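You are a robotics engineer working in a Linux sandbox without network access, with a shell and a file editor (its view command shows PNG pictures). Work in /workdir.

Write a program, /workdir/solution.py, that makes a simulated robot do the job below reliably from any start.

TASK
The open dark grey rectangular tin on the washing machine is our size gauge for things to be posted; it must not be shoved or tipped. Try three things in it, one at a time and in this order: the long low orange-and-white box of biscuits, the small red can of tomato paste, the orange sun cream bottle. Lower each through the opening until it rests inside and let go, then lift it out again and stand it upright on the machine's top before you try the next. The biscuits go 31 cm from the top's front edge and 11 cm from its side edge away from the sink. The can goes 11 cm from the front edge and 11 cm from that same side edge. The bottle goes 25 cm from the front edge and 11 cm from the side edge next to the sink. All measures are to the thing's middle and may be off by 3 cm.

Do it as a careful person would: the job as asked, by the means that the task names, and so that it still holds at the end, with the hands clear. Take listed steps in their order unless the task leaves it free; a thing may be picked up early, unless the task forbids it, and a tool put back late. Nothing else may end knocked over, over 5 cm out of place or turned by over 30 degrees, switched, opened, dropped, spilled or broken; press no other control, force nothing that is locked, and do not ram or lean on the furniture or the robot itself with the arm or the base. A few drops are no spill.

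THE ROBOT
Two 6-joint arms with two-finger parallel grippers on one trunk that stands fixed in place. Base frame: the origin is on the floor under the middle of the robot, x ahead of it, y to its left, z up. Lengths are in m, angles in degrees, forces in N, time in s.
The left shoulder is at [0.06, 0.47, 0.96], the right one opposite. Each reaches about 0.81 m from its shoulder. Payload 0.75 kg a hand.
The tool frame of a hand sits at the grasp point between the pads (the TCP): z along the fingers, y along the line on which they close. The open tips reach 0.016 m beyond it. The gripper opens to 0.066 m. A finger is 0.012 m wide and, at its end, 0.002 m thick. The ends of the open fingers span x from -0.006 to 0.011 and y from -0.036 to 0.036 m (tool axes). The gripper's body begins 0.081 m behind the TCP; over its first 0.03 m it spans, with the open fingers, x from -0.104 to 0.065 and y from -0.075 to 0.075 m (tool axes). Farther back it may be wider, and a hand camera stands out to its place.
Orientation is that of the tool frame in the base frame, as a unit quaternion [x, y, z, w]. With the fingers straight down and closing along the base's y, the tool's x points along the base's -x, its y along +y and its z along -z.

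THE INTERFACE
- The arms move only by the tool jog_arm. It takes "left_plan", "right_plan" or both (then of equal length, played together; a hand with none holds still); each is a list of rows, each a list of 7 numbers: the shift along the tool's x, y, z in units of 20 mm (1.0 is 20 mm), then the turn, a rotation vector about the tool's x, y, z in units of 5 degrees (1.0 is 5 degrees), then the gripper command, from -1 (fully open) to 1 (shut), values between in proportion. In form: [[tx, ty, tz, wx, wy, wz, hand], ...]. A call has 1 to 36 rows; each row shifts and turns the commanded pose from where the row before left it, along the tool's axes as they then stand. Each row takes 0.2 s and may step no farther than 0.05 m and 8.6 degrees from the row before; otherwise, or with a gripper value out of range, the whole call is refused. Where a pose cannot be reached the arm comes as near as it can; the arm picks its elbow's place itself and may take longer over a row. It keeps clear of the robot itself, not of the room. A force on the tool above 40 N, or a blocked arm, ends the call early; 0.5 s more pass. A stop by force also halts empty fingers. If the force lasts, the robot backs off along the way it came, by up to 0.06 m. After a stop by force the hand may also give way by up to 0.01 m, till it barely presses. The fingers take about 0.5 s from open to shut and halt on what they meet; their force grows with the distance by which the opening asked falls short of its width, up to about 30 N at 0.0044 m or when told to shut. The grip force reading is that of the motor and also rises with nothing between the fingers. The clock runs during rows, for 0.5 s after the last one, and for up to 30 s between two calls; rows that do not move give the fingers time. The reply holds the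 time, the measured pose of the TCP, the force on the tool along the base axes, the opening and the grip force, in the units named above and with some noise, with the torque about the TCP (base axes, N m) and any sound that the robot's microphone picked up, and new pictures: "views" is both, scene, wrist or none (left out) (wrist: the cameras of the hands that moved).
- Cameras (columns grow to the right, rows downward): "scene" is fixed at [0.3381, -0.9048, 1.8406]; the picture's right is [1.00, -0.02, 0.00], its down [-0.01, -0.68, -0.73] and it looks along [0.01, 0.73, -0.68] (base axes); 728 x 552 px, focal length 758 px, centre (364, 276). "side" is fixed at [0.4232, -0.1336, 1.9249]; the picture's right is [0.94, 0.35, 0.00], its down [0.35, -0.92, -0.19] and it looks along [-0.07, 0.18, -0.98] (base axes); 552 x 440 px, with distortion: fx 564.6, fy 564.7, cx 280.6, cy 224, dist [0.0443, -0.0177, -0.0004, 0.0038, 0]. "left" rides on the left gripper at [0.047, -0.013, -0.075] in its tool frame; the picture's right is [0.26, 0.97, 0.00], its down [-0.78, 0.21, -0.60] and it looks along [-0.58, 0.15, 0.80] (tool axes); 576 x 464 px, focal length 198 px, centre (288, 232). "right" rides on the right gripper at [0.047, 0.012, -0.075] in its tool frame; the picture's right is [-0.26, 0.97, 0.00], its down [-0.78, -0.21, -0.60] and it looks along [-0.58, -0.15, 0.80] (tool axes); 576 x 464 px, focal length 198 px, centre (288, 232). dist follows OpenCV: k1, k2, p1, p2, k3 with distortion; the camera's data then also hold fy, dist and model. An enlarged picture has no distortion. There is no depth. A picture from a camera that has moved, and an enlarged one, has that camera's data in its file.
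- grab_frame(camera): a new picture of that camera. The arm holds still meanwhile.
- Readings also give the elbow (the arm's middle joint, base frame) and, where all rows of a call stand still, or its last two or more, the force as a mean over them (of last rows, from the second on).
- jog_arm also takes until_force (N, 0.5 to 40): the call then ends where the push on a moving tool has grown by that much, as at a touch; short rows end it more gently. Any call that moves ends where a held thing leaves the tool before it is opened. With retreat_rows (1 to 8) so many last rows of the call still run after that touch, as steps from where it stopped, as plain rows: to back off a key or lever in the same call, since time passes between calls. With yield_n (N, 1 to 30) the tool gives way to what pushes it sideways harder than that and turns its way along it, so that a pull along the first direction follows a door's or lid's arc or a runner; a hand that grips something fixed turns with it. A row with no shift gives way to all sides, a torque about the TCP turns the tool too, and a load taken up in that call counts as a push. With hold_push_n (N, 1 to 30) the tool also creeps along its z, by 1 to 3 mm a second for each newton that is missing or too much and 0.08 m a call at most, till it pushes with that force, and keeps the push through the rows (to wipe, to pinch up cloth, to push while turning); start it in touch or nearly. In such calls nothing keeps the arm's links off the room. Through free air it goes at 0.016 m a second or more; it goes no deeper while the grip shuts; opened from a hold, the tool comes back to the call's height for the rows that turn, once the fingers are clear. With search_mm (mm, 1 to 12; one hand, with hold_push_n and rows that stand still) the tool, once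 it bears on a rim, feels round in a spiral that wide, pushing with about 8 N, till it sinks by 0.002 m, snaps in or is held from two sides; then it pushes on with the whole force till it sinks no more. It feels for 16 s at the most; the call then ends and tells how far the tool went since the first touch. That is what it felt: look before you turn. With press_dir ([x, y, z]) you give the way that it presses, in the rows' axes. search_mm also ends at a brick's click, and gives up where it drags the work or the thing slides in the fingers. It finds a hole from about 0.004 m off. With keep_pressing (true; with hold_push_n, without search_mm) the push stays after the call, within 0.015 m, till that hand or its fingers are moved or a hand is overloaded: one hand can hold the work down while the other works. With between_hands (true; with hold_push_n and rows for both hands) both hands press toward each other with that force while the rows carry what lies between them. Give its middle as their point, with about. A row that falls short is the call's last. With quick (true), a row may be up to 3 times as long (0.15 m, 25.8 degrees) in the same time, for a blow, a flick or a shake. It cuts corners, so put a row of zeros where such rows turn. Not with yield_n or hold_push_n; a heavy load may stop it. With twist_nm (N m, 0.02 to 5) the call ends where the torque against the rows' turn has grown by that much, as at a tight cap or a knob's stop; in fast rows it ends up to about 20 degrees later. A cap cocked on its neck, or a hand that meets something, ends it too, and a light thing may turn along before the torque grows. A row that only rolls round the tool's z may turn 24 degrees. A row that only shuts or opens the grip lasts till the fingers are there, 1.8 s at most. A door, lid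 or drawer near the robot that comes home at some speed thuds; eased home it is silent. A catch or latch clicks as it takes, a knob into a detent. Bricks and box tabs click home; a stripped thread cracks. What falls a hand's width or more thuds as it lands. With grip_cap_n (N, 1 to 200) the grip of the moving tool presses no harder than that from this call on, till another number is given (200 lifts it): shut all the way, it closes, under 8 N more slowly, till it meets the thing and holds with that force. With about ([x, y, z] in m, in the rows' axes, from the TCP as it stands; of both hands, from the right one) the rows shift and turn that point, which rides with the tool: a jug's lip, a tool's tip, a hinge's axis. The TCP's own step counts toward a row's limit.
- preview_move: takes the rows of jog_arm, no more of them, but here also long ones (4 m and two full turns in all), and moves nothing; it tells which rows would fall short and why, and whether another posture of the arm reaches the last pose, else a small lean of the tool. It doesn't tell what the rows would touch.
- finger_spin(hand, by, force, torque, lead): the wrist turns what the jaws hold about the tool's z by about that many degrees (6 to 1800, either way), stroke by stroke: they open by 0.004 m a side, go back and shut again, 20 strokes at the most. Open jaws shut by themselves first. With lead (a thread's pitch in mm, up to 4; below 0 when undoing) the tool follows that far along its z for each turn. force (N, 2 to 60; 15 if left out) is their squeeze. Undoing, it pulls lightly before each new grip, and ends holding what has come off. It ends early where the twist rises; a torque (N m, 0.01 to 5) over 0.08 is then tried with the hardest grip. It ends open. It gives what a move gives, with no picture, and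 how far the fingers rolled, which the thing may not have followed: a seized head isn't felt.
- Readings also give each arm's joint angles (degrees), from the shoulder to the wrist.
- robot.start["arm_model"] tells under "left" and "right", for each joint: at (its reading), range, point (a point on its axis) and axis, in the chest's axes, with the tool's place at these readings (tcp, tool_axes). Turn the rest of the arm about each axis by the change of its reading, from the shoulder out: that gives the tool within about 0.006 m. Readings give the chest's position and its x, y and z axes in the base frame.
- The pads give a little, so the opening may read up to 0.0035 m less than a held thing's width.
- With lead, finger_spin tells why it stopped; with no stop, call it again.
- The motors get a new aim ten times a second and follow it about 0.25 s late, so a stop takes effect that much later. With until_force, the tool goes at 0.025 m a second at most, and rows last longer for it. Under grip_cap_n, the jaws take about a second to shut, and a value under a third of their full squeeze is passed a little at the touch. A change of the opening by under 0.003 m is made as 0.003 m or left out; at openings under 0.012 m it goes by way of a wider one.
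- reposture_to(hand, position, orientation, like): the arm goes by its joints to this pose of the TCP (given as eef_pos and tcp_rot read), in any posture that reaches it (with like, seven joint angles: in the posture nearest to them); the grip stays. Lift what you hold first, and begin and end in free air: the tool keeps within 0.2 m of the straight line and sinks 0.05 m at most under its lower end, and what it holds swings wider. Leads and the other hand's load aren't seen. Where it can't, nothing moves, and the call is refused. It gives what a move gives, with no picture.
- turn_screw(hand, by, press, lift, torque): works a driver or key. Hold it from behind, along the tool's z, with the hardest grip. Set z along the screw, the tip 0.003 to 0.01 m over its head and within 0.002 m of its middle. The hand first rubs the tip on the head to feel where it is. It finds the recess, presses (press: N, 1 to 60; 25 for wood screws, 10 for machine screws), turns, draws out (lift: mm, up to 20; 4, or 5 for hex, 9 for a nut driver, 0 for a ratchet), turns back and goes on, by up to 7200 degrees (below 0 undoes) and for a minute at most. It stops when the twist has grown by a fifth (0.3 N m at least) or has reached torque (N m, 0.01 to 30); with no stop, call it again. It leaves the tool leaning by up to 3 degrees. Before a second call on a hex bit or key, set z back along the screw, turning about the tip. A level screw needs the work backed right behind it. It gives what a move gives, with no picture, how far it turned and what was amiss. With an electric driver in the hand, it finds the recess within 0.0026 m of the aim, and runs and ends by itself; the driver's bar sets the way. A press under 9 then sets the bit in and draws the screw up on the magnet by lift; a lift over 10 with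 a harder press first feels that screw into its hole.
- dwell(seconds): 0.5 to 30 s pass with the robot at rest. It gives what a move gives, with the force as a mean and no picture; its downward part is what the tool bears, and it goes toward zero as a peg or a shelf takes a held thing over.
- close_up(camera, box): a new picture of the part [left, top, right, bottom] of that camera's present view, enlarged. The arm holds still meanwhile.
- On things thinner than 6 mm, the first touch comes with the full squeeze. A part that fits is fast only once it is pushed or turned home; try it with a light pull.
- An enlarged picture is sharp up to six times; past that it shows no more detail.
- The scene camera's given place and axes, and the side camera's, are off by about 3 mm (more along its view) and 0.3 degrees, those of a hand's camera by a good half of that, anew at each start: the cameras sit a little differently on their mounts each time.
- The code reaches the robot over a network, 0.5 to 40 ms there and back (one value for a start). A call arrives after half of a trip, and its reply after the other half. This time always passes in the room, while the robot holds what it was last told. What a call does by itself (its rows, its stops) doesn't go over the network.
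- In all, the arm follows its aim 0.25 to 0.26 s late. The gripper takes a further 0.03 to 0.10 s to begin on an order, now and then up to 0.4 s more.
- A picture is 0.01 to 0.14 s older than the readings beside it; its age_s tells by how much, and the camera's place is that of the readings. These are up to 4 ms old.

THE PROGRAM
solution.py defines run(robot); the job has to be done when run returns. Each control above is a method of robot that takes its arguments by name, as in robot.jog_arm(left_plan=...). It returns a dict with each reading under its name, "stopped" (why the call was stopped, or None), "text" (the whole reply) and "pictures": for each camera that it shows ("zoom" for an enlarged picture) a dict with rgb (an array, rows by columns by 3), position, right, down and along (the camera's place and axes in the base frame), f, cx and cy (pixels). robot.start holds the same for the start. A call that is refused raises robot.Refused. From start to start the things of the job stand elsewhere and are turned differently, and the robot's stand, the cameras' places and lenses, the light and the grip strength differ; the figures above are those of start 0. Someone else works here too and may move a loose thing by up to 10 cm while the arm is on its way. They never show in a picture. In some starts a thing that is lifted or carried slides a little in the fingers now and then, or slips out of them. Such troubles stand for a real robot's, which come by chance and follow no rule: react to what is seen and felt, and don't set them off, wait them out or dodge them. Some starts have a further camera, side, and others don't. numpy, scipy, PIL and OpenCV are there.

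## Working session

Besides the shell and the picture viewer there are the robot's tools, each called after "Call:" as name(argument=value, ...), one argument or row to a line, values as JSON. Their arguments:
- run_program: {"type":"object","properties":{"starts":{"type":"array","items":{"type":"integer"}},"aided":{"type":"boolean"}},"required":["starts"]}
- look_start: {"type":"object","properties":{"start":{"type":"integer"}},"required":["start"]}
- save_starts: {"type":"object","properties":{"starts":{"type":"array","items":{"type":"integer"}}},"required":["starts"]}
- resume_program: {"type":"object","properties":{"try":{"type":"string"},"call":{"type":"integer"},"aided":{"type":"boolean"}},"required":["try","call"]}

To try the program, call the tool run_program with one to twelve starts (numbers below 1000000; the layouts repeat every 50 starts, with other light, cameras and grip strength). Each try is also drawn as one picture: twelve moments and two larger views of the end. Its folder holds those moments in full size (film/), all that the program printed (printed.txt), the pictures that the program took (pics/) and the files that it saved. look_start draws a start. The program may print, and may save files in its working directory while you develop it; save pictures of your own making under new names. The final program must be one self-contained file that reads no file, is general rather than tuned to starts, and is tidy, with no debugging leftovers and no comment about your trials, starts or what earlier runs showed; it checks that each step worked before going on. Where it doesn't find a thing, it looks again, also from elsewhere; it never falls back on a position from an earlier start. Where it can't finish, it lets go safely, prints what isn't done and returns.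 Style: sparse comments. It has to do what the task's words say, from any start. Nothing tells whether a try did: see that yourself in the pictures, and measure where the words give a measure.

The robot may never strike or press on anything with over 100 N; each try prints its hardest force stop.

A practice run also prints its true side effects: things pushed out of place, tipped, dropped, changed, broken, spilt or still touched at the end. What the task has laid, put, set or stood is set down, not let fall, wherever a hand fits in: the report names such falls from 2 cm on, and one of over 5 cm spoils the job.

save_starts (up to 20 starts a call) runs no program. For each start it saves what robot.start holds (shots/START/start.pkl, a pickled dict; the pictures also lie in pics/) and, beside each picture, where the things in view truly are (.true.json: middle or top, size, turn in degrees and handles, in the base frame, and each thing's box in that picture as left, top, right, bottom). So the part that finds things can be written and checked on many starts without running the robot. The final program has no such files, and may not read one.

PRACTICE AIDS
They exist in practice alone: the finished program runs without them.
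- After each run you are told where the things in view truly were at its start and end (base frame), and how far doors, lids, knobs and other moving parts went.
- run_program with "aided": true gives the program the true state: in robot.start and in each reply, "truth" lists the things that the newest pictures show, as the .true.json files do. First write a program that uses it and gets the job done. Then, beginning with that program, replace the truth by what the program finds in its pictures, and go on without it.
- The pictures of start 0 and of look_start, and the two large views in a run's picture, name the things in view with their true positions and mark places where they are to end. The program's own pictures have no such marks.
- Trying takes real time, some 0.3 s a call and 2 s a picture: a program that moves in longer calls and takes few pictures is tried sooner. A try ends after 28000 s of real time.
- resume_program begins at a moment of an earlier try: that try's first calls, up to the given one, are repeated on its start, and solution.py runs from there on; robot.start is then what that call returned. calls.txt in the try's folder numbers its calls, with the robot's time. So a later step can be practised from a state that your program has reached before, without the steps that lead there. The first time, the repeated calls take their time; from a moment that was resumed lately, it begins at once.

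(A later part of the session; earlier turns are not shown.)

```bash
cd /workdir; cat > summ.py <<'E'
import pickle,json,glob,os,sys
import numpy as np
for s in sorted(int(x) for x in os.listdir('shots')):
    d=pickle.load(open(f'shots/{s}/start.pkl','rb'))
    T={}
    for f in glob.glob(f'shots/{s}/pics/*.true.json'):
        for t in json.load(open(f))['things']: T[t['name']]=t
    print('---',s,list(d['pictures']), 'scene',d['pictures']['scene']['position'],d['pictures']['scene']['along'],d['pictures']['scene']['f'],d['pictures']['scene']['rgb'].shape, 'dist' in d['pictures']['scene'],'L',d['left_eef_pos'],'R',d['right_eef_pos'], d['chest position'])
    for n,t in T.items():
        if 'size' in t: print('    ',n,t.get('centre',t.get('top')),t['size'],t['yaw'])
E
python3 summ.py
```

```text
--- 0 ['scene', 'right', 'left', 'side'] scene [ 0.3381 -0.9048  1.8406] [ 0.0131  0.732  -0.6812] 758.3 (552, 728, 3) False L [0.3388, 0.2464, 1.107] R [0.2725, -0.0988, 1.1059] [-0.0002, 0.0, 0.9598]
     box of biscuits [0.48, 0.264, 0.857] [0.14, 0.05, 0.075] -90.0
     dark box [0.355, 0.076, 0.824] [0.164, 0.114] 178.0
     washer top [0.504, 0.074, 0.82] [0.42, 0.52] 180.0
     tin [0.505, -0.171, 0.855] [0.054, 0.053, 0.07] 127.0
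     sun cream bottle [0.406, -0.148, 0.895] [0.046, 0.046, 0.15] -48.0
     biscuit tin [0.355, 0.076, 0.87] [0.17, 0.12, 0.1] 178.0
     box of cocoa [0.68, 0.07, 0.877] [0.08, 0.04, 0.115] 180.0
--- 1 ['scene', 'right', 'left', 'side'] scene [ 0.2037 -0.9283  1.6699] [ 0.1213  0.8187 -0.5612] 758.3 (552, 728, 3) False L [0.3243, 0.2647, 1.1075] R [0.2826, -0.0644, 1.1053] [-0.0, 0.0, 0.96]
     box of biscuits [0.464, 0.308, 0.857] [0.14, 0.05, 0.075] -90.0
     dark box [0.489, 0.107, 0.824] [0.164, 0.114] -108.0
     washer top [0.504, 0.125, 0.82] [0.42, 0.52] -180.0
     tin [0.533, -0.076, 0.855] [0.054, 0.053, 0.07] 89.0
     sun cream bottle [0.44, -0.06, 0.895] [0.046, 0.046, 0.15] 14.0
     biscuit tin [0.489, 0.107, 0.87] [0.17, 0.12, 0.1] -108.0
     box of cocoa [0.685, 0.12, 0.877] [0.08, 0.04, 0.115] -180.0
--- 2 ['scene', 'right', 'left', 'side'] scene [0.3861 0.6363 1.6971] [ 0.008  -0.6258 -0.7799] 708.3 (552, 728, 3) False L [0.2722, 0.101, 1.1279] R [0.2665, -0.1147, 1.1061] [-0.0001, -0.0001, 0.9598]
     box of biscuits [0.466, 0.253, 0.857] [0.14, 0.05, 0.075] -90.0
     dark box [0.489, -0.011, 0.824] [0.164, 0.114] 97.0
     washer top [0.504, 0.024, 0.82] [0.42, 0.52] 180.0
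     tin [0.545, -0.165, 0.855] [0.054, 0.053, 0.07] 95.0
     sun cream bottle [0.385, -0.181, 0.895] [0.046, 0.046, 0.15] 127.0
     biscuit tin [0.489, -0.011, 0.87] [0.17, 0.12, 0.1] 97.0
--- 3 ['scene', 'right', 'left', 'side'] scene [0.2427 0.7906 1.5505] [ 0.2186 -0.7645 -0.6065] 758.3 (552, 728, 3) False L [0.3095, 0.1733, 1.1057] R [0.2852, -0.0545, 1.1052] [0.0001, 0.0001, 0.96]
     box of biscuits [0.469, 0.282, 0.857] [0.14, 0.05, 0.075] -90.0
     dark box [0.413, 0.047, 0.824] [0.164, 0.114] -33.0
     washer top [0.504, 0.074, 0.82] [0.42, 0.52] -180.0
     tin [0.55, -0.175, 0.855] [0.054, 0.053, 0.07] 83.0
     sun cream bottle [0.286, -0.143, 0.895] [0.046, 0.046, 0.15] -110.0
     biscuit tin [0.413, 0.047, 0.87] [0.17, 0.12, 0.1] -33.0
     box of cocoa [0.66, 0.07, 0.877] [0.08, 0.04, 0.115] -180.0
--- 4 ['scene', 'right', 'left', 'side'] scene [ 0.4409 -0.5367  1.6572] [-0.0678  0.6608 -0.7475] 758.3 (552, 728, 3) False L [0.2927, 0.2001, 1.1065] R [0.2843, -0.0583, 1.1044] [-0.0, 0.0001, 0.9601]
     box of biscuits [0.49, 0.342, 0.857] [0.14, 0.05, 0.075] -90.0
     dark box [0.375, 0.087, 0.824] [0.164, 0.114] 175.0
     washer top [0.554, 0.125, 0.82] [0.42, 0.52] -180.0
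     tin [0.361, -0.033, 0.855] [0.054, 0.053, 0.07] -150.0
     sun cream bottle [0.362, -0.127, 0.895] [0.046, 0.046, 0.15] 75.0
     biscuit tin [0.375, 0.087, 0.87] [0.17, 0.12, 0.1] 175.0
--- 5 ['scene', 'right', 'left', 'side'] scene [0.3585 0.8495 1.4722] [ 0.1258 -0.8368 -0.5329] 736.7 (552, 728, 3) False L [0.2912, 0.2026, 1.107] R [0.282, -0.0686, 1.1054] [0.0001, -0.0, 0.96]
     box of biscuits [0.47, 0.26, 0.857] [0.14, 0.05, 0.075] -90.0
     dark box [0.473, 0.061, 0.824] [0.164, 0.114] -31.0
     washer top [0.554, 0.074, 0.82] [0.42, 0.52] 180.0
     tin [0.53, -0.131, 0.855] [0.054, 0.053, 0.07] -146.0
     sun cream bottle [0.449, -0.183, 0.895] [0.046, 0.046, 0.15] 94.0
     biscuit tin [0.473, 0.061, 0.87] [0.17, 0.12, 0.1] -31.0
--- 6 ['scene', 'right', 'left', 'side'] scene [0.4654 0.6109 1.7556] [-0.0999 -0.5136 -0.8522] 676.3 (552, 728, 3) False L [0.2894, 0.2039, 1.1073] R [0.2808, -0.0724, 1.105] [-0.0001, -0.0001, 0.9602]
     box of biscuits [0.456, 0.246, 0.857] [0.14, 0.05, 0.075] -90.0
     dark box [0.521, 0.05, 0.824] [0.164, 0.114] 146.0
     washer top [0.504, 0.074, 0.82] [0.42, 0.52] 180.0
     tin [0.482, -0.189, 0.855] [0.054, 0.053, 0.07] -57.0
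     sun cream bottle [0.338, -0.112, 0.895] [0.046, 0.046, 0.15] -138.0
     biscuit tin [0.521, 0.05, 0.87] [0.17, 0.12, 0.1] 146.0
--- 7 ['scene', 'right', 'left', 'side'] scene [0.0746 0.7723 1.5516] [ 0.4355 -0.6765 -0.5939] 758.3 (552, 728, 3) False L [0.2969, 0.1943, 1.107] R [0.2844, -0.0586, 1.1049] [-0.0002, -0.0, 0.9601]
     box of biscuits [0.421, 0.337, 0.857] [0.14, 0.05, 0.075] -90.0
     dark box [0.532, 0.115, 0.824] [0.164, 0.114] 19.0
     washer top [0.504, 0.125, 0.82] [0.42, 0.52] -180.0
     tin [0.609, -0.113, 0.855] [0.054, 0.053, 0.07] 74.0
     sun cream bottle [0.301, -0.143, 0.895] [0.046, 0.046, 0.15] -49.0
     biscuit tin [0.532, 0.115, 0.87] [0.17, 0.12, 0.1] 19.0
--- 8 ['scene', 'right', 'left', 'side'] scene [ 0.2636 -0.4154  1.7632] [ 0.1388  0.5064 -0.851 ] 711.6 (552, 728, 3) False L [0.3006, 0.1888, 1.1063] R [0.2787, -0.081, 1.1055] [0.0, 0.0001, 0.96]
     box of biscuits [0.508, 0.274, 0.857] [0.14, 0.05, 0.075] -90.0
     dark box [0.49, 0.035, 0.824] [0.164, 0.114] 111.0
     washer top [0.554, 0.074, 0.82] [0.42, 0.52] 180.0
     tin [0.551, -0.16, 0.855] [0.054, 0.053, 0.07] -122.0
     sun cream bottle [0.373, -0.14, 0.895] [0.046, 0.046, 0.15] 134.0
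     biscuit tin [0.49, 0.035, 0.87] [0.17, 0.12, 0.1] 111.0
--- 9 ['scene', 'right', 'left', 'side'] scene [0.2797 0.9089 1.4672] [ 0.2066 -0.8175 -0.5376] 747.9 (552, 728, 3) False L [0.3064, 0.2856, 1.1628] R [0.2876, -0.0369, 1.1055] [0.0001, -0.0, 0.96]
     box of biscuits [0.447, 0.358, 0.857] [0.14, 0.05, 0.075] -90.0
     dark box [0.387, 0.14, 0.824] [0.164, 0.114] 165.0
     washer top [0.554, 0.124, 0.82] [0.42, 0.52] 180.0
     tin [0.525, -0.071, 0.855] [0.054, 0.053, 0.07] 22.0
     sun cream bottle [0.338, -0.124, 0.895] [0.046, 0.046, 0.15] 159.0
     biscuit tin [0.387, 0.14, 0.87] [0.17, 0.12, 0.1] 165.0
--- 10 ['scene', 'right', 'left', 'side'] scene [0.3312 1.1106 1.7322] [ 0.0149 -0.8056 -0.5923] 758.3 (552, 728, 3) False L [0.2589, 0.1318, 1.1068] R [0.2853, -0.0552, 1.1059] [-0.0, -0.0001, 0.9599]
     box of biscuits [0.471, 0.279, 0.857] [0.14, 0.05, 0.075] -90.0
     dark box [0.356, 0.085, 0.824] [0.164, 0.114] 134.0
     washer top [0.504, 0.074, 0.82] [0.42, 0.52] 180.0
     tin [0.525, -0.188, 0.855] [0.054, 0.053, 0.07] 72.0
     sun cream bottle [0.342, -0.166, 0.895] [0.046, 0.046, 0.15] -151.0
     biscuit tin [0.356, 0.085, 0.87] [0.17, 0.12, 0.1] 134.0
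--- 11 ['scene', 'right', 'left', 'side'] scene [0.0068 0.9138 1.8666] [ 0.3564 -0.6301 -0.6899] 758.3 (552, 728, 3) False L [0.3126, 0.1675, 1.106] R [0.2801, -0.0746, 1.106] [-0.0001, -0.0001, 0.9601]
     box of biscuits [0.373, 0.317, 0.857] [0.14, 0.05, 0.075] -90.0
     dark box [0.465, 0.0, 0.824] [0.164, 0.114] 4.0
     washer top [0.504, 0.074, 0.82] [0.42, 0.52] 180.0
     tin [0.54, -0.186, 0.855] [0.054, 0.053, 0.07] 12.0
     sun cream bottle [0.311, -0.18, 0.895] [0.046, 0.046, 0.15] 172.0
     biscuit tin [0.465, 0.0, 0.87] [0.17, 0.12, 0.1] 4.0
     box of cocoa [0.676, 0.07, 0.877] [0.08, 0.04, 0.115] 180.0
--- 12 ['scene', 'right', 'left', 'side'] scene [0.1729 0.7529 1.5073] [ 0.3591 -0.7548 -0.549 ] 758.3 (552, 728, 3) False L [0.2625, 0.1249, 1.1061] R [0.2637, -0.1212, 1.1066] [0.0001, -0.0001, 0.9599]
     box of biscuits [0.437, 0.23, 0.857] [0.14, 0.05, 0.075] -90.0
     dark box [0.511, 0.021, 0.824] [0.164, 0.114] 95.0
     washer top [0.504, 0.024, 0.82] [0.42, 0.52] -180.0
     tin [0.577, -0.188, 0.855] [0.054, 0.053, 0.07] 128.0
     sun cream bottle [0.287, -0.162, 0.895] [0.046, 0.046, 0.15] 88.0
     biscuit tin [0.511, 0.021, 0.87] [0.17, 0.12, 0.1] 95.0
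--- 13 ['scene', 'right', 'left', 'side'] scene [ 0.268  -0.4276  1.7498] [ 0.0905  0.518  -0.8506] 718.3 (552, 728, 3) False L [0.3376, 0.2477, 1.1073] R [0.2786, -0.0803, 1.1057] [0.0001, -0.0001, 0.9599]
     box of biscuits [0.463, 0.288, 0.857] [0.14, 0.05, 0.075] -90.0
     dark box [0.509, 0.038, 0.824] [0.164, 0.114] -22.0
     washer top [0.504, 0.074, 0.82] [0.42, 0.52] 180.0
     tin [0.57, -0.1, 0.855] [0.054, 0.053, 0.07] -21.0
     sun cream bottle [0.288, -0.117, 0.895] [0.046, 0.046, 0.15] -54.0
     biscuit tin [0.509, 0.038, 0.87] [0.17, 0.12, 0.1] -22.0
--- 14 ['scene', 'right', 'left', 'side'] scene [0.3306 0.7373 1.6369] [ 0.0911 -0.6987 -0.7096] 755.7 (552, 728, 3) False L [0.3014, 0.1867, 1.1063] R [0.2769, -0.0867, 1.1062] [0.0001, 0.0001, 0.9602]
     box of biscuits [0.368, 0.269, 0.857] [0.14, 0.05, 0.075] -90.0
     dark box [0.446, 0.073, 0.824] [0.164, 0.114] 152.0
     washer top [0.504, 0.074, 0.82] [0.42, 0.52] 180.0
     tin [0.493, -0.093, 0.855] [0.054, 0.053, 0.07] -13.0
     sun cream bottle [0.322, -0.133, 0.895] [0.046, 0.046, 0.15] 27.0
     biscuit tin [0.446, 0.073, 0.87] [0.17, 0.12, 0.1] 152.0
     box of cocoa [0.649, 0.07, 0.877] [0.08, 0.04, 0.115] 180.0
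--- 15 ['scene', 'right', 'left', 'side'] scene [0.4527 0.6117 1.7562] [-0.0832 -0.5214 -0.8493] 683.6 (552, 728, 3) False L [0.2936, 0.1986, 1.1074] R [0.2791, -0.0782, 1.1052] [-0.0001, -0.0001, 0.9601]
     box of biscuits [0.474, 0.309, 0.857] [0.14, 0.05, 0.075] -90.0
     dark box [0.526, 0.05, 0.824] [0.164, 0.114] 26.0
     washer top [0.504, 0.074, 0.82] [0.42, 0.52] 180.0
     tin [0.506, -0.174, 0.855] [0.054, 0.053, 0.07] -14.0
     sun cream bottle [0.39, -0.174, 0.895] [0.046, 0.046, 0.15] -92.0
     biscuit tin [0.526, 0.05, 0.87] [0.17, 0.12, 0.1] 26.0
--- 16 ['scene', 'right', 'left', 'side'] scene [-0.9174  1.3631  2.2265] [ 0.5996 -0.5882 -0.5426] 758.3 (552, 728, 3) False L [0.3428, 0.3003, 1.1076] R [0.3007, -0.4701, 1.1583] [0.0001, -0.0001, 0.9599]
     box of biscuits [0.477, 0.303, 0.857] [0.14, 0.05, 0.075] -90.0
     dark box [0.341, 0.12, 0.824] [0.164, 0.114] 120.0
     washer top [0.504, 0.125, 0.82] [0.42, 0.52] -180.0
     tin [0.419, -0.029, 0.855] [0.054, 0.053, 0.07] 13.0
     sun cream bottle [0.312, -0.07, 0.895] [0.046, 0.046, 0.15] -45.0
     biscuit tin [0.341, 0.12, 0.87] [0.17, 0.12, 0.1] 120.0
     box of cocoa [0.65, 0.12, 0.877] [0.08, 0.04, 0.115] -180.0
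--- 17 ['scene', 'right', 'left', 'side'] scene [0.4391 0.5978 1.7668] [-0.0683 -0.5118 -0.8564] 690.4 (552, 728, 3) False L [0.2638, 0.1212, 1.1409] R [0.2768, -0.0864, 1.106] [-0.0001, 0.0, 0.96]
     box of biscuits [0.392, 0.274, 0.857] [0.14, 0.05, 0.075] -90.0
     dark box [0.508, 0.03, 0.824] [0.164, 0.114] 118.0
     washer top [0.504, 0.074, 0.82] [0.42, 0.52] -180.0
     tin [0.522, -0.165, 0.855] [0.054, 0.053, 0.07] -60.0
     sun cream bottle [0.337, -0.193, 0.895] [0.046, 0.046, 0.15] 85.0
     biscuit tin [0.508, 0.03, 0.87] [0.17, 0.12, 0.1] 118.0
--- 18 ['scene', 'right', 'left', 'side'] scene [0.3247 0.7257 1.5887] [ 0.1581 -0.7295 -0.6655] 695.8 (552, 728, 3) False L [0.2595, 0.1306, 1.1067] R [0.2674, -0.1138, 1.106] [0.0, 0.0001, 0.9601]
     box of biscuits [0.421, 0.261, 0.857] [0.14, 0.05, 0.075] -90.0
     dark box [0.51, -0.006, 0.824] [0.164, 0.114] -86.0
     washer top [0.554, 0.024, 0.82] [0.42, 0.52] 180.0
     tin [0.338, -0.111, 0.855] [0.054, 0.053, 0.07] 2.0
     sun cream bottle [0.336, -0.197, 0.895] [0.046, 0.046, 0.15] 173.0
     biscuit tin [0.51, -0.006, 0.87] [0.17, 0.12, 0.1] -86.0
--- 19 ['scene', 'right', 'left', 'side'] scene [0.4699 0.5406 1.7704] [-0.1158 -0.4808 -0.8691] 670.9 (552, 728, 3) False L [0.276, 0.0912, 1.1064] R [0.2727, -0.0985, 1.1059] [0.0001, 0.0, 0.9601]
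     box of biscuits [0.372, 0.156, 0.857] [0.14, 0.05, 0.075] -90.0
     dark box [0.552, -0.016, 0.824] [0.164, 0.114] -170.0
     washer top [0.504, 0.024, 0.82] [0.42, 0.52] 180.0
     tin [0.538, -0.204, 0.855] [0.054, 0.053, 0.07] 12.0
     sun cream bottle [0.356, -0.177, 0.895] [0.046, 0.046, 0.15] -61.0
     biscuit tin [0.552, -0.016, 0.87] [0.17, 0.12, 0.1] -170.0
--- 20 ['scene', 'right', 'left', 'side'] scene [ 0.2473 -1.2971  1.8849] [ 0.096   0.8189 -0.5659] 758.3 (552, 728, 3) False L [0.292, 0.2008, 1.107] R [0.2836, -0.0628, 1.1053] [-0.0001, -0.0, 0.96]
     box of biscuits [0.46, 0.299, 0.857] [0.14, 0.05, 0.075] -90.0
     dark box [0.412, 0.037, 0.824] [0.164, 0.114] 15.0
     washer top [0.554, 0.074, 0.82] [0.42, 0.52] -180.0
     tin [0.582, -0.139, 0.855] [0.054, 0.053, 0.07] -50.0
     sun cream bottle [0.361, -0.137, 0.895] [0.046, 0.046, 0.15] 59.0
     biscuit tin [0.412, 0.037, 0.87] [0.17, 0.12, 0.1] 15.0
--- 21 ['scene', 'right', 'left', 'side'] scene [0.2479 0.8508 1.7355] [ 0.2277 -0.7068 -0.6697] 758.3 (552, 728, 3) False L [0.238, 0.6713, 1.1292] R [0.2791, -0.0783, 1.1052] [-0.0, 0.0001, 0.96]
     box of biscuits [0.55, 0.239, 0.857] [0.14, 0.05, 0.075] -90.0
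     dark box [0.491, 0.029, 0.824] [0.164, 0.114] 171.0
     washer top [0.554, 0.074, 0.82] [0.42, 0.52] 180.0
     tin [0.544, -0.128, 0.855] [0.054, 0.053, 0.07] 20.0
     sun cream bottle [0.437, -0.148, 0.895] [0.046, 0.046, 0.15] -118.0
     biscuit tin [0.491, 0.029, 0.87] [0.17, 0.12, 0.1] 171.0
--- 22 ['scene', 'right', 'left', 'side'] scene [ 0.4912 -0.8072  2.1379] [-0.1015  0.6114 -0.7848] 758.3 (552, 728, 3) False L [0.3903, 0.4149, 1.1071] R [0.3004, -0.4699, 1.1586] [-0.0, 0.0, 0.9601]
     box of biscuits [0.507, 0.351, 0.857] [0.14, 0.05, 0.075] -90.0
     dark box [0.337, 0.194, 0.824] [0.164, 0.114] 179.0
     washer top [0.504, 0.125, 0.82] [0.42, 0.52] -180.0
     tin [0.454, -0.037, 0.855] [0.054, 0.053, 0.07] 114.0
     sun cream bottle [0.335, -0.077, 0.895] [0.046, 0.046, 0.15] 124.0
     biscuit tin [0.337, 0.194, 0.87] [0.17, 0.12, 0.1] 179.0
--- 23 ['scene', 'right', 'left', 'side'] scene [-0.0861  0.9487  1.8235] [ 0.4586 -0.6213 -0.6353] 758.3 (552, 728, 3) False L [0.3315, 0.2553, 1.1071] R [0.2867, -0.0461, 1.1047] [-0.0001, -0.0, 0.96]
     box of biscuits [0.425, 0.322, 0.857] [0.14, 0.05, 0.075] -90.0
     dark box [0.542, 0.084, 0.824] [0.164, 0.114] 81.0
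     washer top [0.504, 0.124, 0.82] [0.42, 0.52] 180.0
     tin [0.388, 0.027, 0.855] [0.054, 0.053, 0.07] 170.0
     sun cream bottle [0.352, -0.101, 0.895] [0.046, 0.046, 0.15] 11.0
     biscuit tin [0.542, 0.084, 0.87] [0.17, 0.12, 0.1] 81.0
     box of cocoa [0.681, 0.12, 0.877] [0.08, 0.04, 0.115] 180.0
--- 24 ['scene', 'right', 'left', 'side'] scene [ 0.315  -0.7461  1.9441] [ 0.0447  0.645  -0.7629] 758.3 (552, 728, 3) False L [0.3048, 0.1817, 1.1063] R [0.2797, -0.0769, 1.1057] [0.0, 0.0001, 0.96]
     box of biscuits [0.455, 0.334, 0.857] [0.14, 0.05, 0.075] -90.0
     dark box [0.418, 0.078, 0.824] [0.164, 0.114] 92.0
     washer top [0.504, 0.124, 0.82] [0.42, 0.52] 180.0
     tin [0.542, -0.14, 0.855] [0.054, 0.053, 0.07] -55.0
     sun cream bottle [0.312, -0.114, 0.895] [0.046, 0.046, 0.15] -95.0
     biscuit tin [0.418, 0.078, 0.87] [0.17, 0.12, 0.1] 92.0
--- 25 ['scene', 'right', 'left', 'side'] scene [0.2534 1.4374 1.9451] [ 0.1489 -0.8072 -0.5712] 758.3 (552, 728, 3) False L [0.3018, 0.1863, 1.1382] R [0.2776, -0.0839, 1.1056] [0.0001, -0.0, 0.9602]
     box of biscuits [0.423, 0.197, 0.857] [0.14, 0.05, 0.075] -90.0
     dark box [0.502, 0.02, 0.824] [0.164, 0.114] 27.0
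     washer top [0.504, 0.074, 0.82] [0.42, 0.52] -180.0
     tin [0.423, -0.174, 0.855] [0.054, 0.053, 0.07] -108.0
     sun cream bottle [0.285, -0.184, 0.895] [0.046, 0.046, 0.15] 8.0
     biscuit tin [0.502, 0.02, 0.87] [0.17, 0.12, 0.1] 27.0
--- 26 ['scene', 'right', 'left', 'side'] scene [ 0.3996 -0.7976  1.7058] [ 0.0097  0.7858 -0.6184] 758.3 (552, 728, 3) False L [0.3648, 0.288, 1.1069] R [0.3009, -0.4701, 1.1583] [-0.0, 0.0001, 0.9598]
     box of biscuits [0.479, 0.305, 0.857] [0.14, 0.05, 0.075] -90.0
     dark box [0.425, 0.096, 0.824] [0.164, 0.114] -87.0
     washer top [0.554, 0.125, 0.82] [0.42, 0.52] -180.0
     tin [0.583, 0.023, 0.855] [0.054, 0.053, 0.07] 153.0
     sun cream bottle [0.336, -0.092, 0.895] [0.046, 0.046, 0.15] 138.0
     biscuit tin [0.425, 0.096, 0.87] [0.17, 0.12, 0.1] -87.0
--- 27 ['scene', 'right', 'left', 'side'] scene [0.202  1.1363 1.6612] [ 0.1973 -0.8282 -0.5245] 758.3 (552, 728, 3) False L [0.299, 0.1909, 1.1361] R [0.277, -0.0864, 1.1057] [-0.0001, 0.0, 0.96]
     box of biscuits [0.513, 0.308, 0.857] [0.14, 0.05, 0.075] -90.0
     dark box [0.409, 0.031, 0.824] [0.164, 0.114] -98.0
     washer top [0.504, 0.074, 0.82] [0.42, 0.52] -180.0
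     tin [0.584, -0.185, 0.855] [0.054, 0.053, 0.07] -80.0
     sun cream bottle [0.342, -0.118, 0.895] [0.046, 0.046, 0.15] 26.0
     biscuit tin [0.409, 0.031, 0.87] [0.17, 0.12, 0.1] -98.0
--- 28 ['scene', 'right', 'left', 'side'] scene [ 0.1757 -0.5733  1.6368] [ 0.2136  0.6665 -0.7142] 714.2 (552, 728, 3) False L [0.2994, 0.1904, 1.107] R [0.2826, -0.0681, 1.106] [-0.0001, -0.0001, 0.9599]
     box of biscuits [0.553, 0.229, 0.857] [0.14, 0.05, 0.075] -90.0
     dark box [0.396, 0.105, 0.824] [0.164, 0.114] -40.0
     washer top [0.554, 0.074, 0.82] [0.42, 0.52] 180.0
     tin [0.569, -0.064, 0.855] [0.054, 0.053, 0.07] -76.0
     sun cream bottle [0.5, -0.188, 0.895] [0.046, 0.046, 0.15] 17.0
     biscuit tin [0.396, 0.105, 0.87] [0.17, 0.12, 0.1] -40.0
--- 29 ['scene', 'right', 'left', 'side'] scene [0.1944 1.4772 1.8706] [ 0.1683 -0.833  -0.527 ] 758.3 (552, 728, 3) False L [0.3103, 0.1715, 1.106] R [0.2712, -0.1034, 1.1052] [0.0001, -0.0001, 0.9599]
     box of biscuits [0.501, 0.246, 0.857] [0.14, 0.05, 0.075] -90.0
     dark box [0.454, 0.037, 0.824] [0.164, 0.114] -50.0
     washer top [0.504, 0.074, 0.82] [0.42, 0.52] 180.0
     tin [0.434, -0.165, 0.855] [0.054, 0.053, 0.07] -74.0
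     sun cream bottle [0.341, -0.164, 0.895] [0.046, 0.046, 0.15] 129.0
     biscuit tin [0.454, 0.037, 0.87] [0.17, 0.12, 0.1] -50.0
     box of cocoa [0.677, 0.07, 0.877] [0.08, 0.04, 0.115] 180.0
--- 30 ['scene', 'right', 'left', 'side'] scene [ 0.1981 -0.5635  1.6345] [ 0.2156  0.6273 -0.7483] 685.6 (552, 728, 3) False L [0.3151, 0.1627, 1.1302] R [0.272, -0.1011, 1.1056] [0.0, 0.0001, 0.9599]
     box of biscuits [0.423, 0.244, 0.857] [0.14, 0.05, 0.075] -90.0
     dark box [0.493, 0.02, 0.824] [0.164, 0.114] 164.0
     washer top [0.554, 0.024, 0.82] [0.42, 0.52] -180.0
     tin [0.602, -0.12, 0.855] [0.054, 0.053, 0.07] -140.0
     sun cream bottle [0.37, -0.192, 0.895] [0.046, 0.046, 0.15] 118.0
     biscuit tin [0.493, 0.02, 0.87] [0.17, 0.12, 0.1] 164.0
--- 31 ['scene', 'right', 'left', 'side'] scene [ 0.2946 -1.3553  1.8284] [ 0.0534  0.8488 -0.5261] 758.3 (552, 728, 3) False L [0.3021, 0.1858, 1.1066] R [0.2762, -0.0904, 1.1062] [-0.0, -0.0001, 0.9599]
     box of biscuits [0.451, 0.278, 0.857] [0.14, 0.05, 0.075] -90.0
     dark box [0.409, 0.024, 0.824] [0.164, 0.114] 87.0
     washer top [0.504, 0.074, 0.82] [0.42, 0.52] 180.0
     tin [0.553, -0.104, 0.855] [0.054, 0.053, 0.07] -149.0
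     sun cream bottle [0.321, -0.119, 0.895] [0.046, 0.046, 0.15] 172.0
     biscuit tin [0.409, 0.024, 0.87] [0.17, 0.12, 0.1] 87.0
--- 32 ['scene', 'right', 'left', 'side'] scene [0.3053 0.6709 1.6492] [ 0.1211 -0.6888 -0.7147] 758.3 (552, 728, 3) False L [0.259, 0.1318, 1.1464] R [0.2606, -0.1275, 1.1058] [0.0001, -0.0001, 0.9598]
     box of biscuits [0.447, 0.194, 0.857] [0.14, 0.05, 0.075] -90.0
     dark box [0.4, -0.017, 0.824] [0.164, 0.114] 68.0
     washer top [0.504, 0.024, 0.82] [0.42, 0.52] 180.0
     tin [0.539, -0.196, 0.855] [0.054, 0.053, 0.07] 33.0
     sun cream bottle [0.298, -0.223, 0.895] [0.046, 0.046, 0.15] 20.0
     biscuit tin [0.4, -0.017, 0.87] [0.17, 0.12, 0.1] 68.0
--- 33 ['scene', 'right', 'left', 'side'] scene [0.3564 0.7462 1.5601] [ 0.121  -0.7723 -0.6236] 731.0 (552, 728, 3) False L [0.3135, 0.1651, 1.1067] R [0.27, -0.1057, 1.106] [-0.0001, -0.0002, 0.96]
     box of biscuits [0.372, 0.218, 0.857] [0.14, 0.05, 0.075] -90.0
     dark box [0.51, -0.013, 0.824] [0.164, 0.114] 167.0
     washer top [0.554, 0.024, 0.82] [0.42, 0.52] 180.0
     tin [0.452, -0.168, 0.855] [0.054, 0.053, 0.07] -5.0
     sun cream bottle [0.345, -0.214, 0.895] [0.046, 0.046, 0.15] -162.0
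     biscuit tin [0.51, -0.013, 0.87] [0.17, 0.12, 0.1] 167.0
--- 34 ['scene', 'right', 'left', 'side'] scene [ 0.242  -0.6971  2.0228] [ 0.0833  0.5721 -0.816 ] 758.3 (552, 728, 3) False L [0.3098, 0.1723, 1.1067] R [0.2808, -0.0714, 1.1054] [-0.0001, -0.0, 0.96]
     box of biscuits [0.373, 0.114, 0.857] [0.14, 0.05, 0.075] -90.0
     dark box [0.504, 0.034, 0.824] [0.164, 0.114] -99.0
     washer top [0.504, 0.074, 0.82] [0.42, 0.52] -180.0
     tin [0.504, -0.18, 0.855] [0.054, 0.053, 0.07] -168.0
     sun cream bottle [0.323, -0.176, 0.895] [0.046, 0.046, 0.15] 158.0
     biscuit tin [0.504, 0.034, 0.87] [0.17, 0.12, 0.1] -99.0
--- 35 ['scene', 'right', 'left', 'side'] scene [0.0901 0.6971 1.5355] [ 0.4043 -0.724  -0.5589] 758.3 (552, 728, 3) False L [0.2588, 0.1318, 1.1402] R [0.2634, -0.1208, 1.1064] [-0.0001, -0.0, 0.96]
     box of biscuits [0.479, 0.198, 0.857] [0.14, 0.05, 0.075] -90.0
     dark box [0.44, -0.053, 0.824] [0.164, 0.114] -179.0
     washer top [0.504, 0.024, 0.82] [0.42, 0.52] 180.0
     tin [0.585, -0.117, 0.855] [0.054, 0.053, 0.07] -79.0
     sun cream bottle [0.296, -0.151, 0.895] [0.046, 0.046, 0.15] 9.0
     biscuit tin [0.44, -0.053, 0.87] [0.17, 0.12, 0.1] -179.0
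--- 36 ['scene', 'right', 'left', 'side'] scene [0.1885 0.7433 1.5259] [ 0.3188 -0.7617 -0.564 ] 758.3 (552, 728, 3) False L [0.311, 0.17, 1.1063] R [0.2727, -0.0984, 1.1055] [0.0001, -0.0001, 0.9601]
     box of biscuits [0.318, 0.144, 0.857] [0.14, 0.05, 0.075] -90.0
     dark box [0.469, 0.026, 0.824] [0.164, 0.114] -153.0
     washer top [0.504, 0.024, 0.82] [0.42, 0.52] -180.0
     tin [0.293, -0.122, 0.855] [0.054, 0.053, 0.07] -168.0
     sun cream bottle [0.301, -0.201, 0.895] [0.046, 0.046, 0.15] -20.0
     biscuit tin [0.469, 0.026, 0.87] [0.17, 0.12, 0.1] -153.0
     box of cocoa [0.639, 0.02, 0.877] [0.08, 0.04, 0.115] -180.0
--- 37 ['scene', 'right', 'left', 'side'] scene [0.0988 0.7697 1.5718] [ 0.3825 -0.6866 -0.6183] 758.3 (552, 728, 3) False L [0.2896, 0.2037, 1.1063] R [0.2869, -0.0457, 1.1049] [0.0003, -0.0, 0.9599]
     box of biscuits [0.406, 0.324, 0.857] [0.14, 0.05, 0.075] -90.0
     dark box [0.439, 0.063, 0.824] [0.164, 0.114] -2.0
     washer top [0.504, 0.124, 0.82] [0.42, 0.52] 180.0
     tin [0.575, -0.039, 0.855] [0.054, 0.053, 0.07] -114.0
     sun cream bottle [0.348, -0.063, 0.895] [0.046, 0.046, 0.15] -93.0
     biscuit tin [0.439, 0.063, 0.87] [0.17, 0.12, 0.1] -2.0
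--- 38 ['scene', 'right', 'left', 'side'] scene [ 0.3886 -0.4924  1.7397] [-0.0125  0.5637 -0.8259] 758.3 (552, 728, 3) False L [0.2903, 0.2035, 1.1461] R [0.28, -0.075, 1.1053] [0.0, -0.0001, 0.96]
     box of biscuits [0.42, 0.268, 0.857] [0.14, 0.05, 0.075] -90.0
     dark box [0.416, 0.073, 0.824] [0.164, 0.114] 19.0
     washer top [0.504, 0.074, 0.82] [0.42, 0.52] 180.0
     tin [0.579, -0.142, 0.855] [0.054, 0.053, 0.07] -67.0
     sun cream bottle [0.341, -0.166, 0.895] [0.046, 0.046, 0.15] 120.0
     biscuit tin [0.416, 0.073, 0.87] [0.17, 0.12, 0.1] 19.0
--- 39 ['scene', 'right', 'left', 'side'] scene [0.2056 0.8188 1.4875] [ 0.2571 -0.8063 -0.5327] 756.7 (552, 728, 3) False L [0.257, 0.1356, 1.1324] R [0.2737, -0.0964, 1.1055] [0.0, 0.0002, 0.96]
     box of biscuits [0.341, 0.249, 0.857] [0.14, 0.05, 0.075] -90.0
     dark box [0.389, 0.007, 0.824] [0.164, 0.114] -170.0
     washer top [0.504, 0.074, 0.82] [0.42, 0.52] 180.0
     tin [0.508, -0.174, 0.855] [0.054, 0.053, 0.07] -125.0
     sun cream bottle [0.287, -0.122, 0.895] [0.046, 0.046, 0.15] 34.0
     biscuit tin [0.389, 0.007, 0.87] [0.17, 0.12, 0.1] -170.0
```

```bash
cd /workdir; mkdir -p v; cat > mont.py <<'E'
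import cv2,numpy as np,sys
def mont(files,out,cols=3,scale=1.0):
    ims=[]
    for f in files:
        im=cv2.imread(f) if isinstance(f,str) else f
        im=cv2.resize(im,None,fx=scale,fy=scale,interpolation=cv2.INTER_AREA if scale<1 else cv2.INTER_CUBIC)
        if isinstance(f,str): cv2.putText(im,f.replace('shots/','').replace('pics/','')[-40:],(4,14),0,0.5,(0,255,255),1)
        ims.append(im)
    h=max(i.shape[0] for i in ims);w=max(i.shape[1] for i in ims)
    rows=(len(ims)+cols-1)//cols
    M=np.zeros((rows*h,cols*w,3),np.uint8)
    for k,im in enumerate(ims):
        M[k//cols*h:k//cols*h+im.shape[0],k%cols*w:k%cols*w+im.shape[1]]=im
    cv2.imwrite(out,M)
if __name__=='__main__':
    mont(sys.argv[4:],sys.argv[1],int(sys.argv[2]),float(sys.argv[3]))
E
python3 mont.py v/a.png 3 0.8 $(for i in 1 2 3 4 5 6 7 16 20; do echo shots/$i/pics/000_scene.png; done)
python3 mont.py v/b.png 3 1 $(for i in 1 2 3 4 5 6 7 16 20; do echo shots/$i/pics/000_side.png; done)
```

```text
(no output)
```

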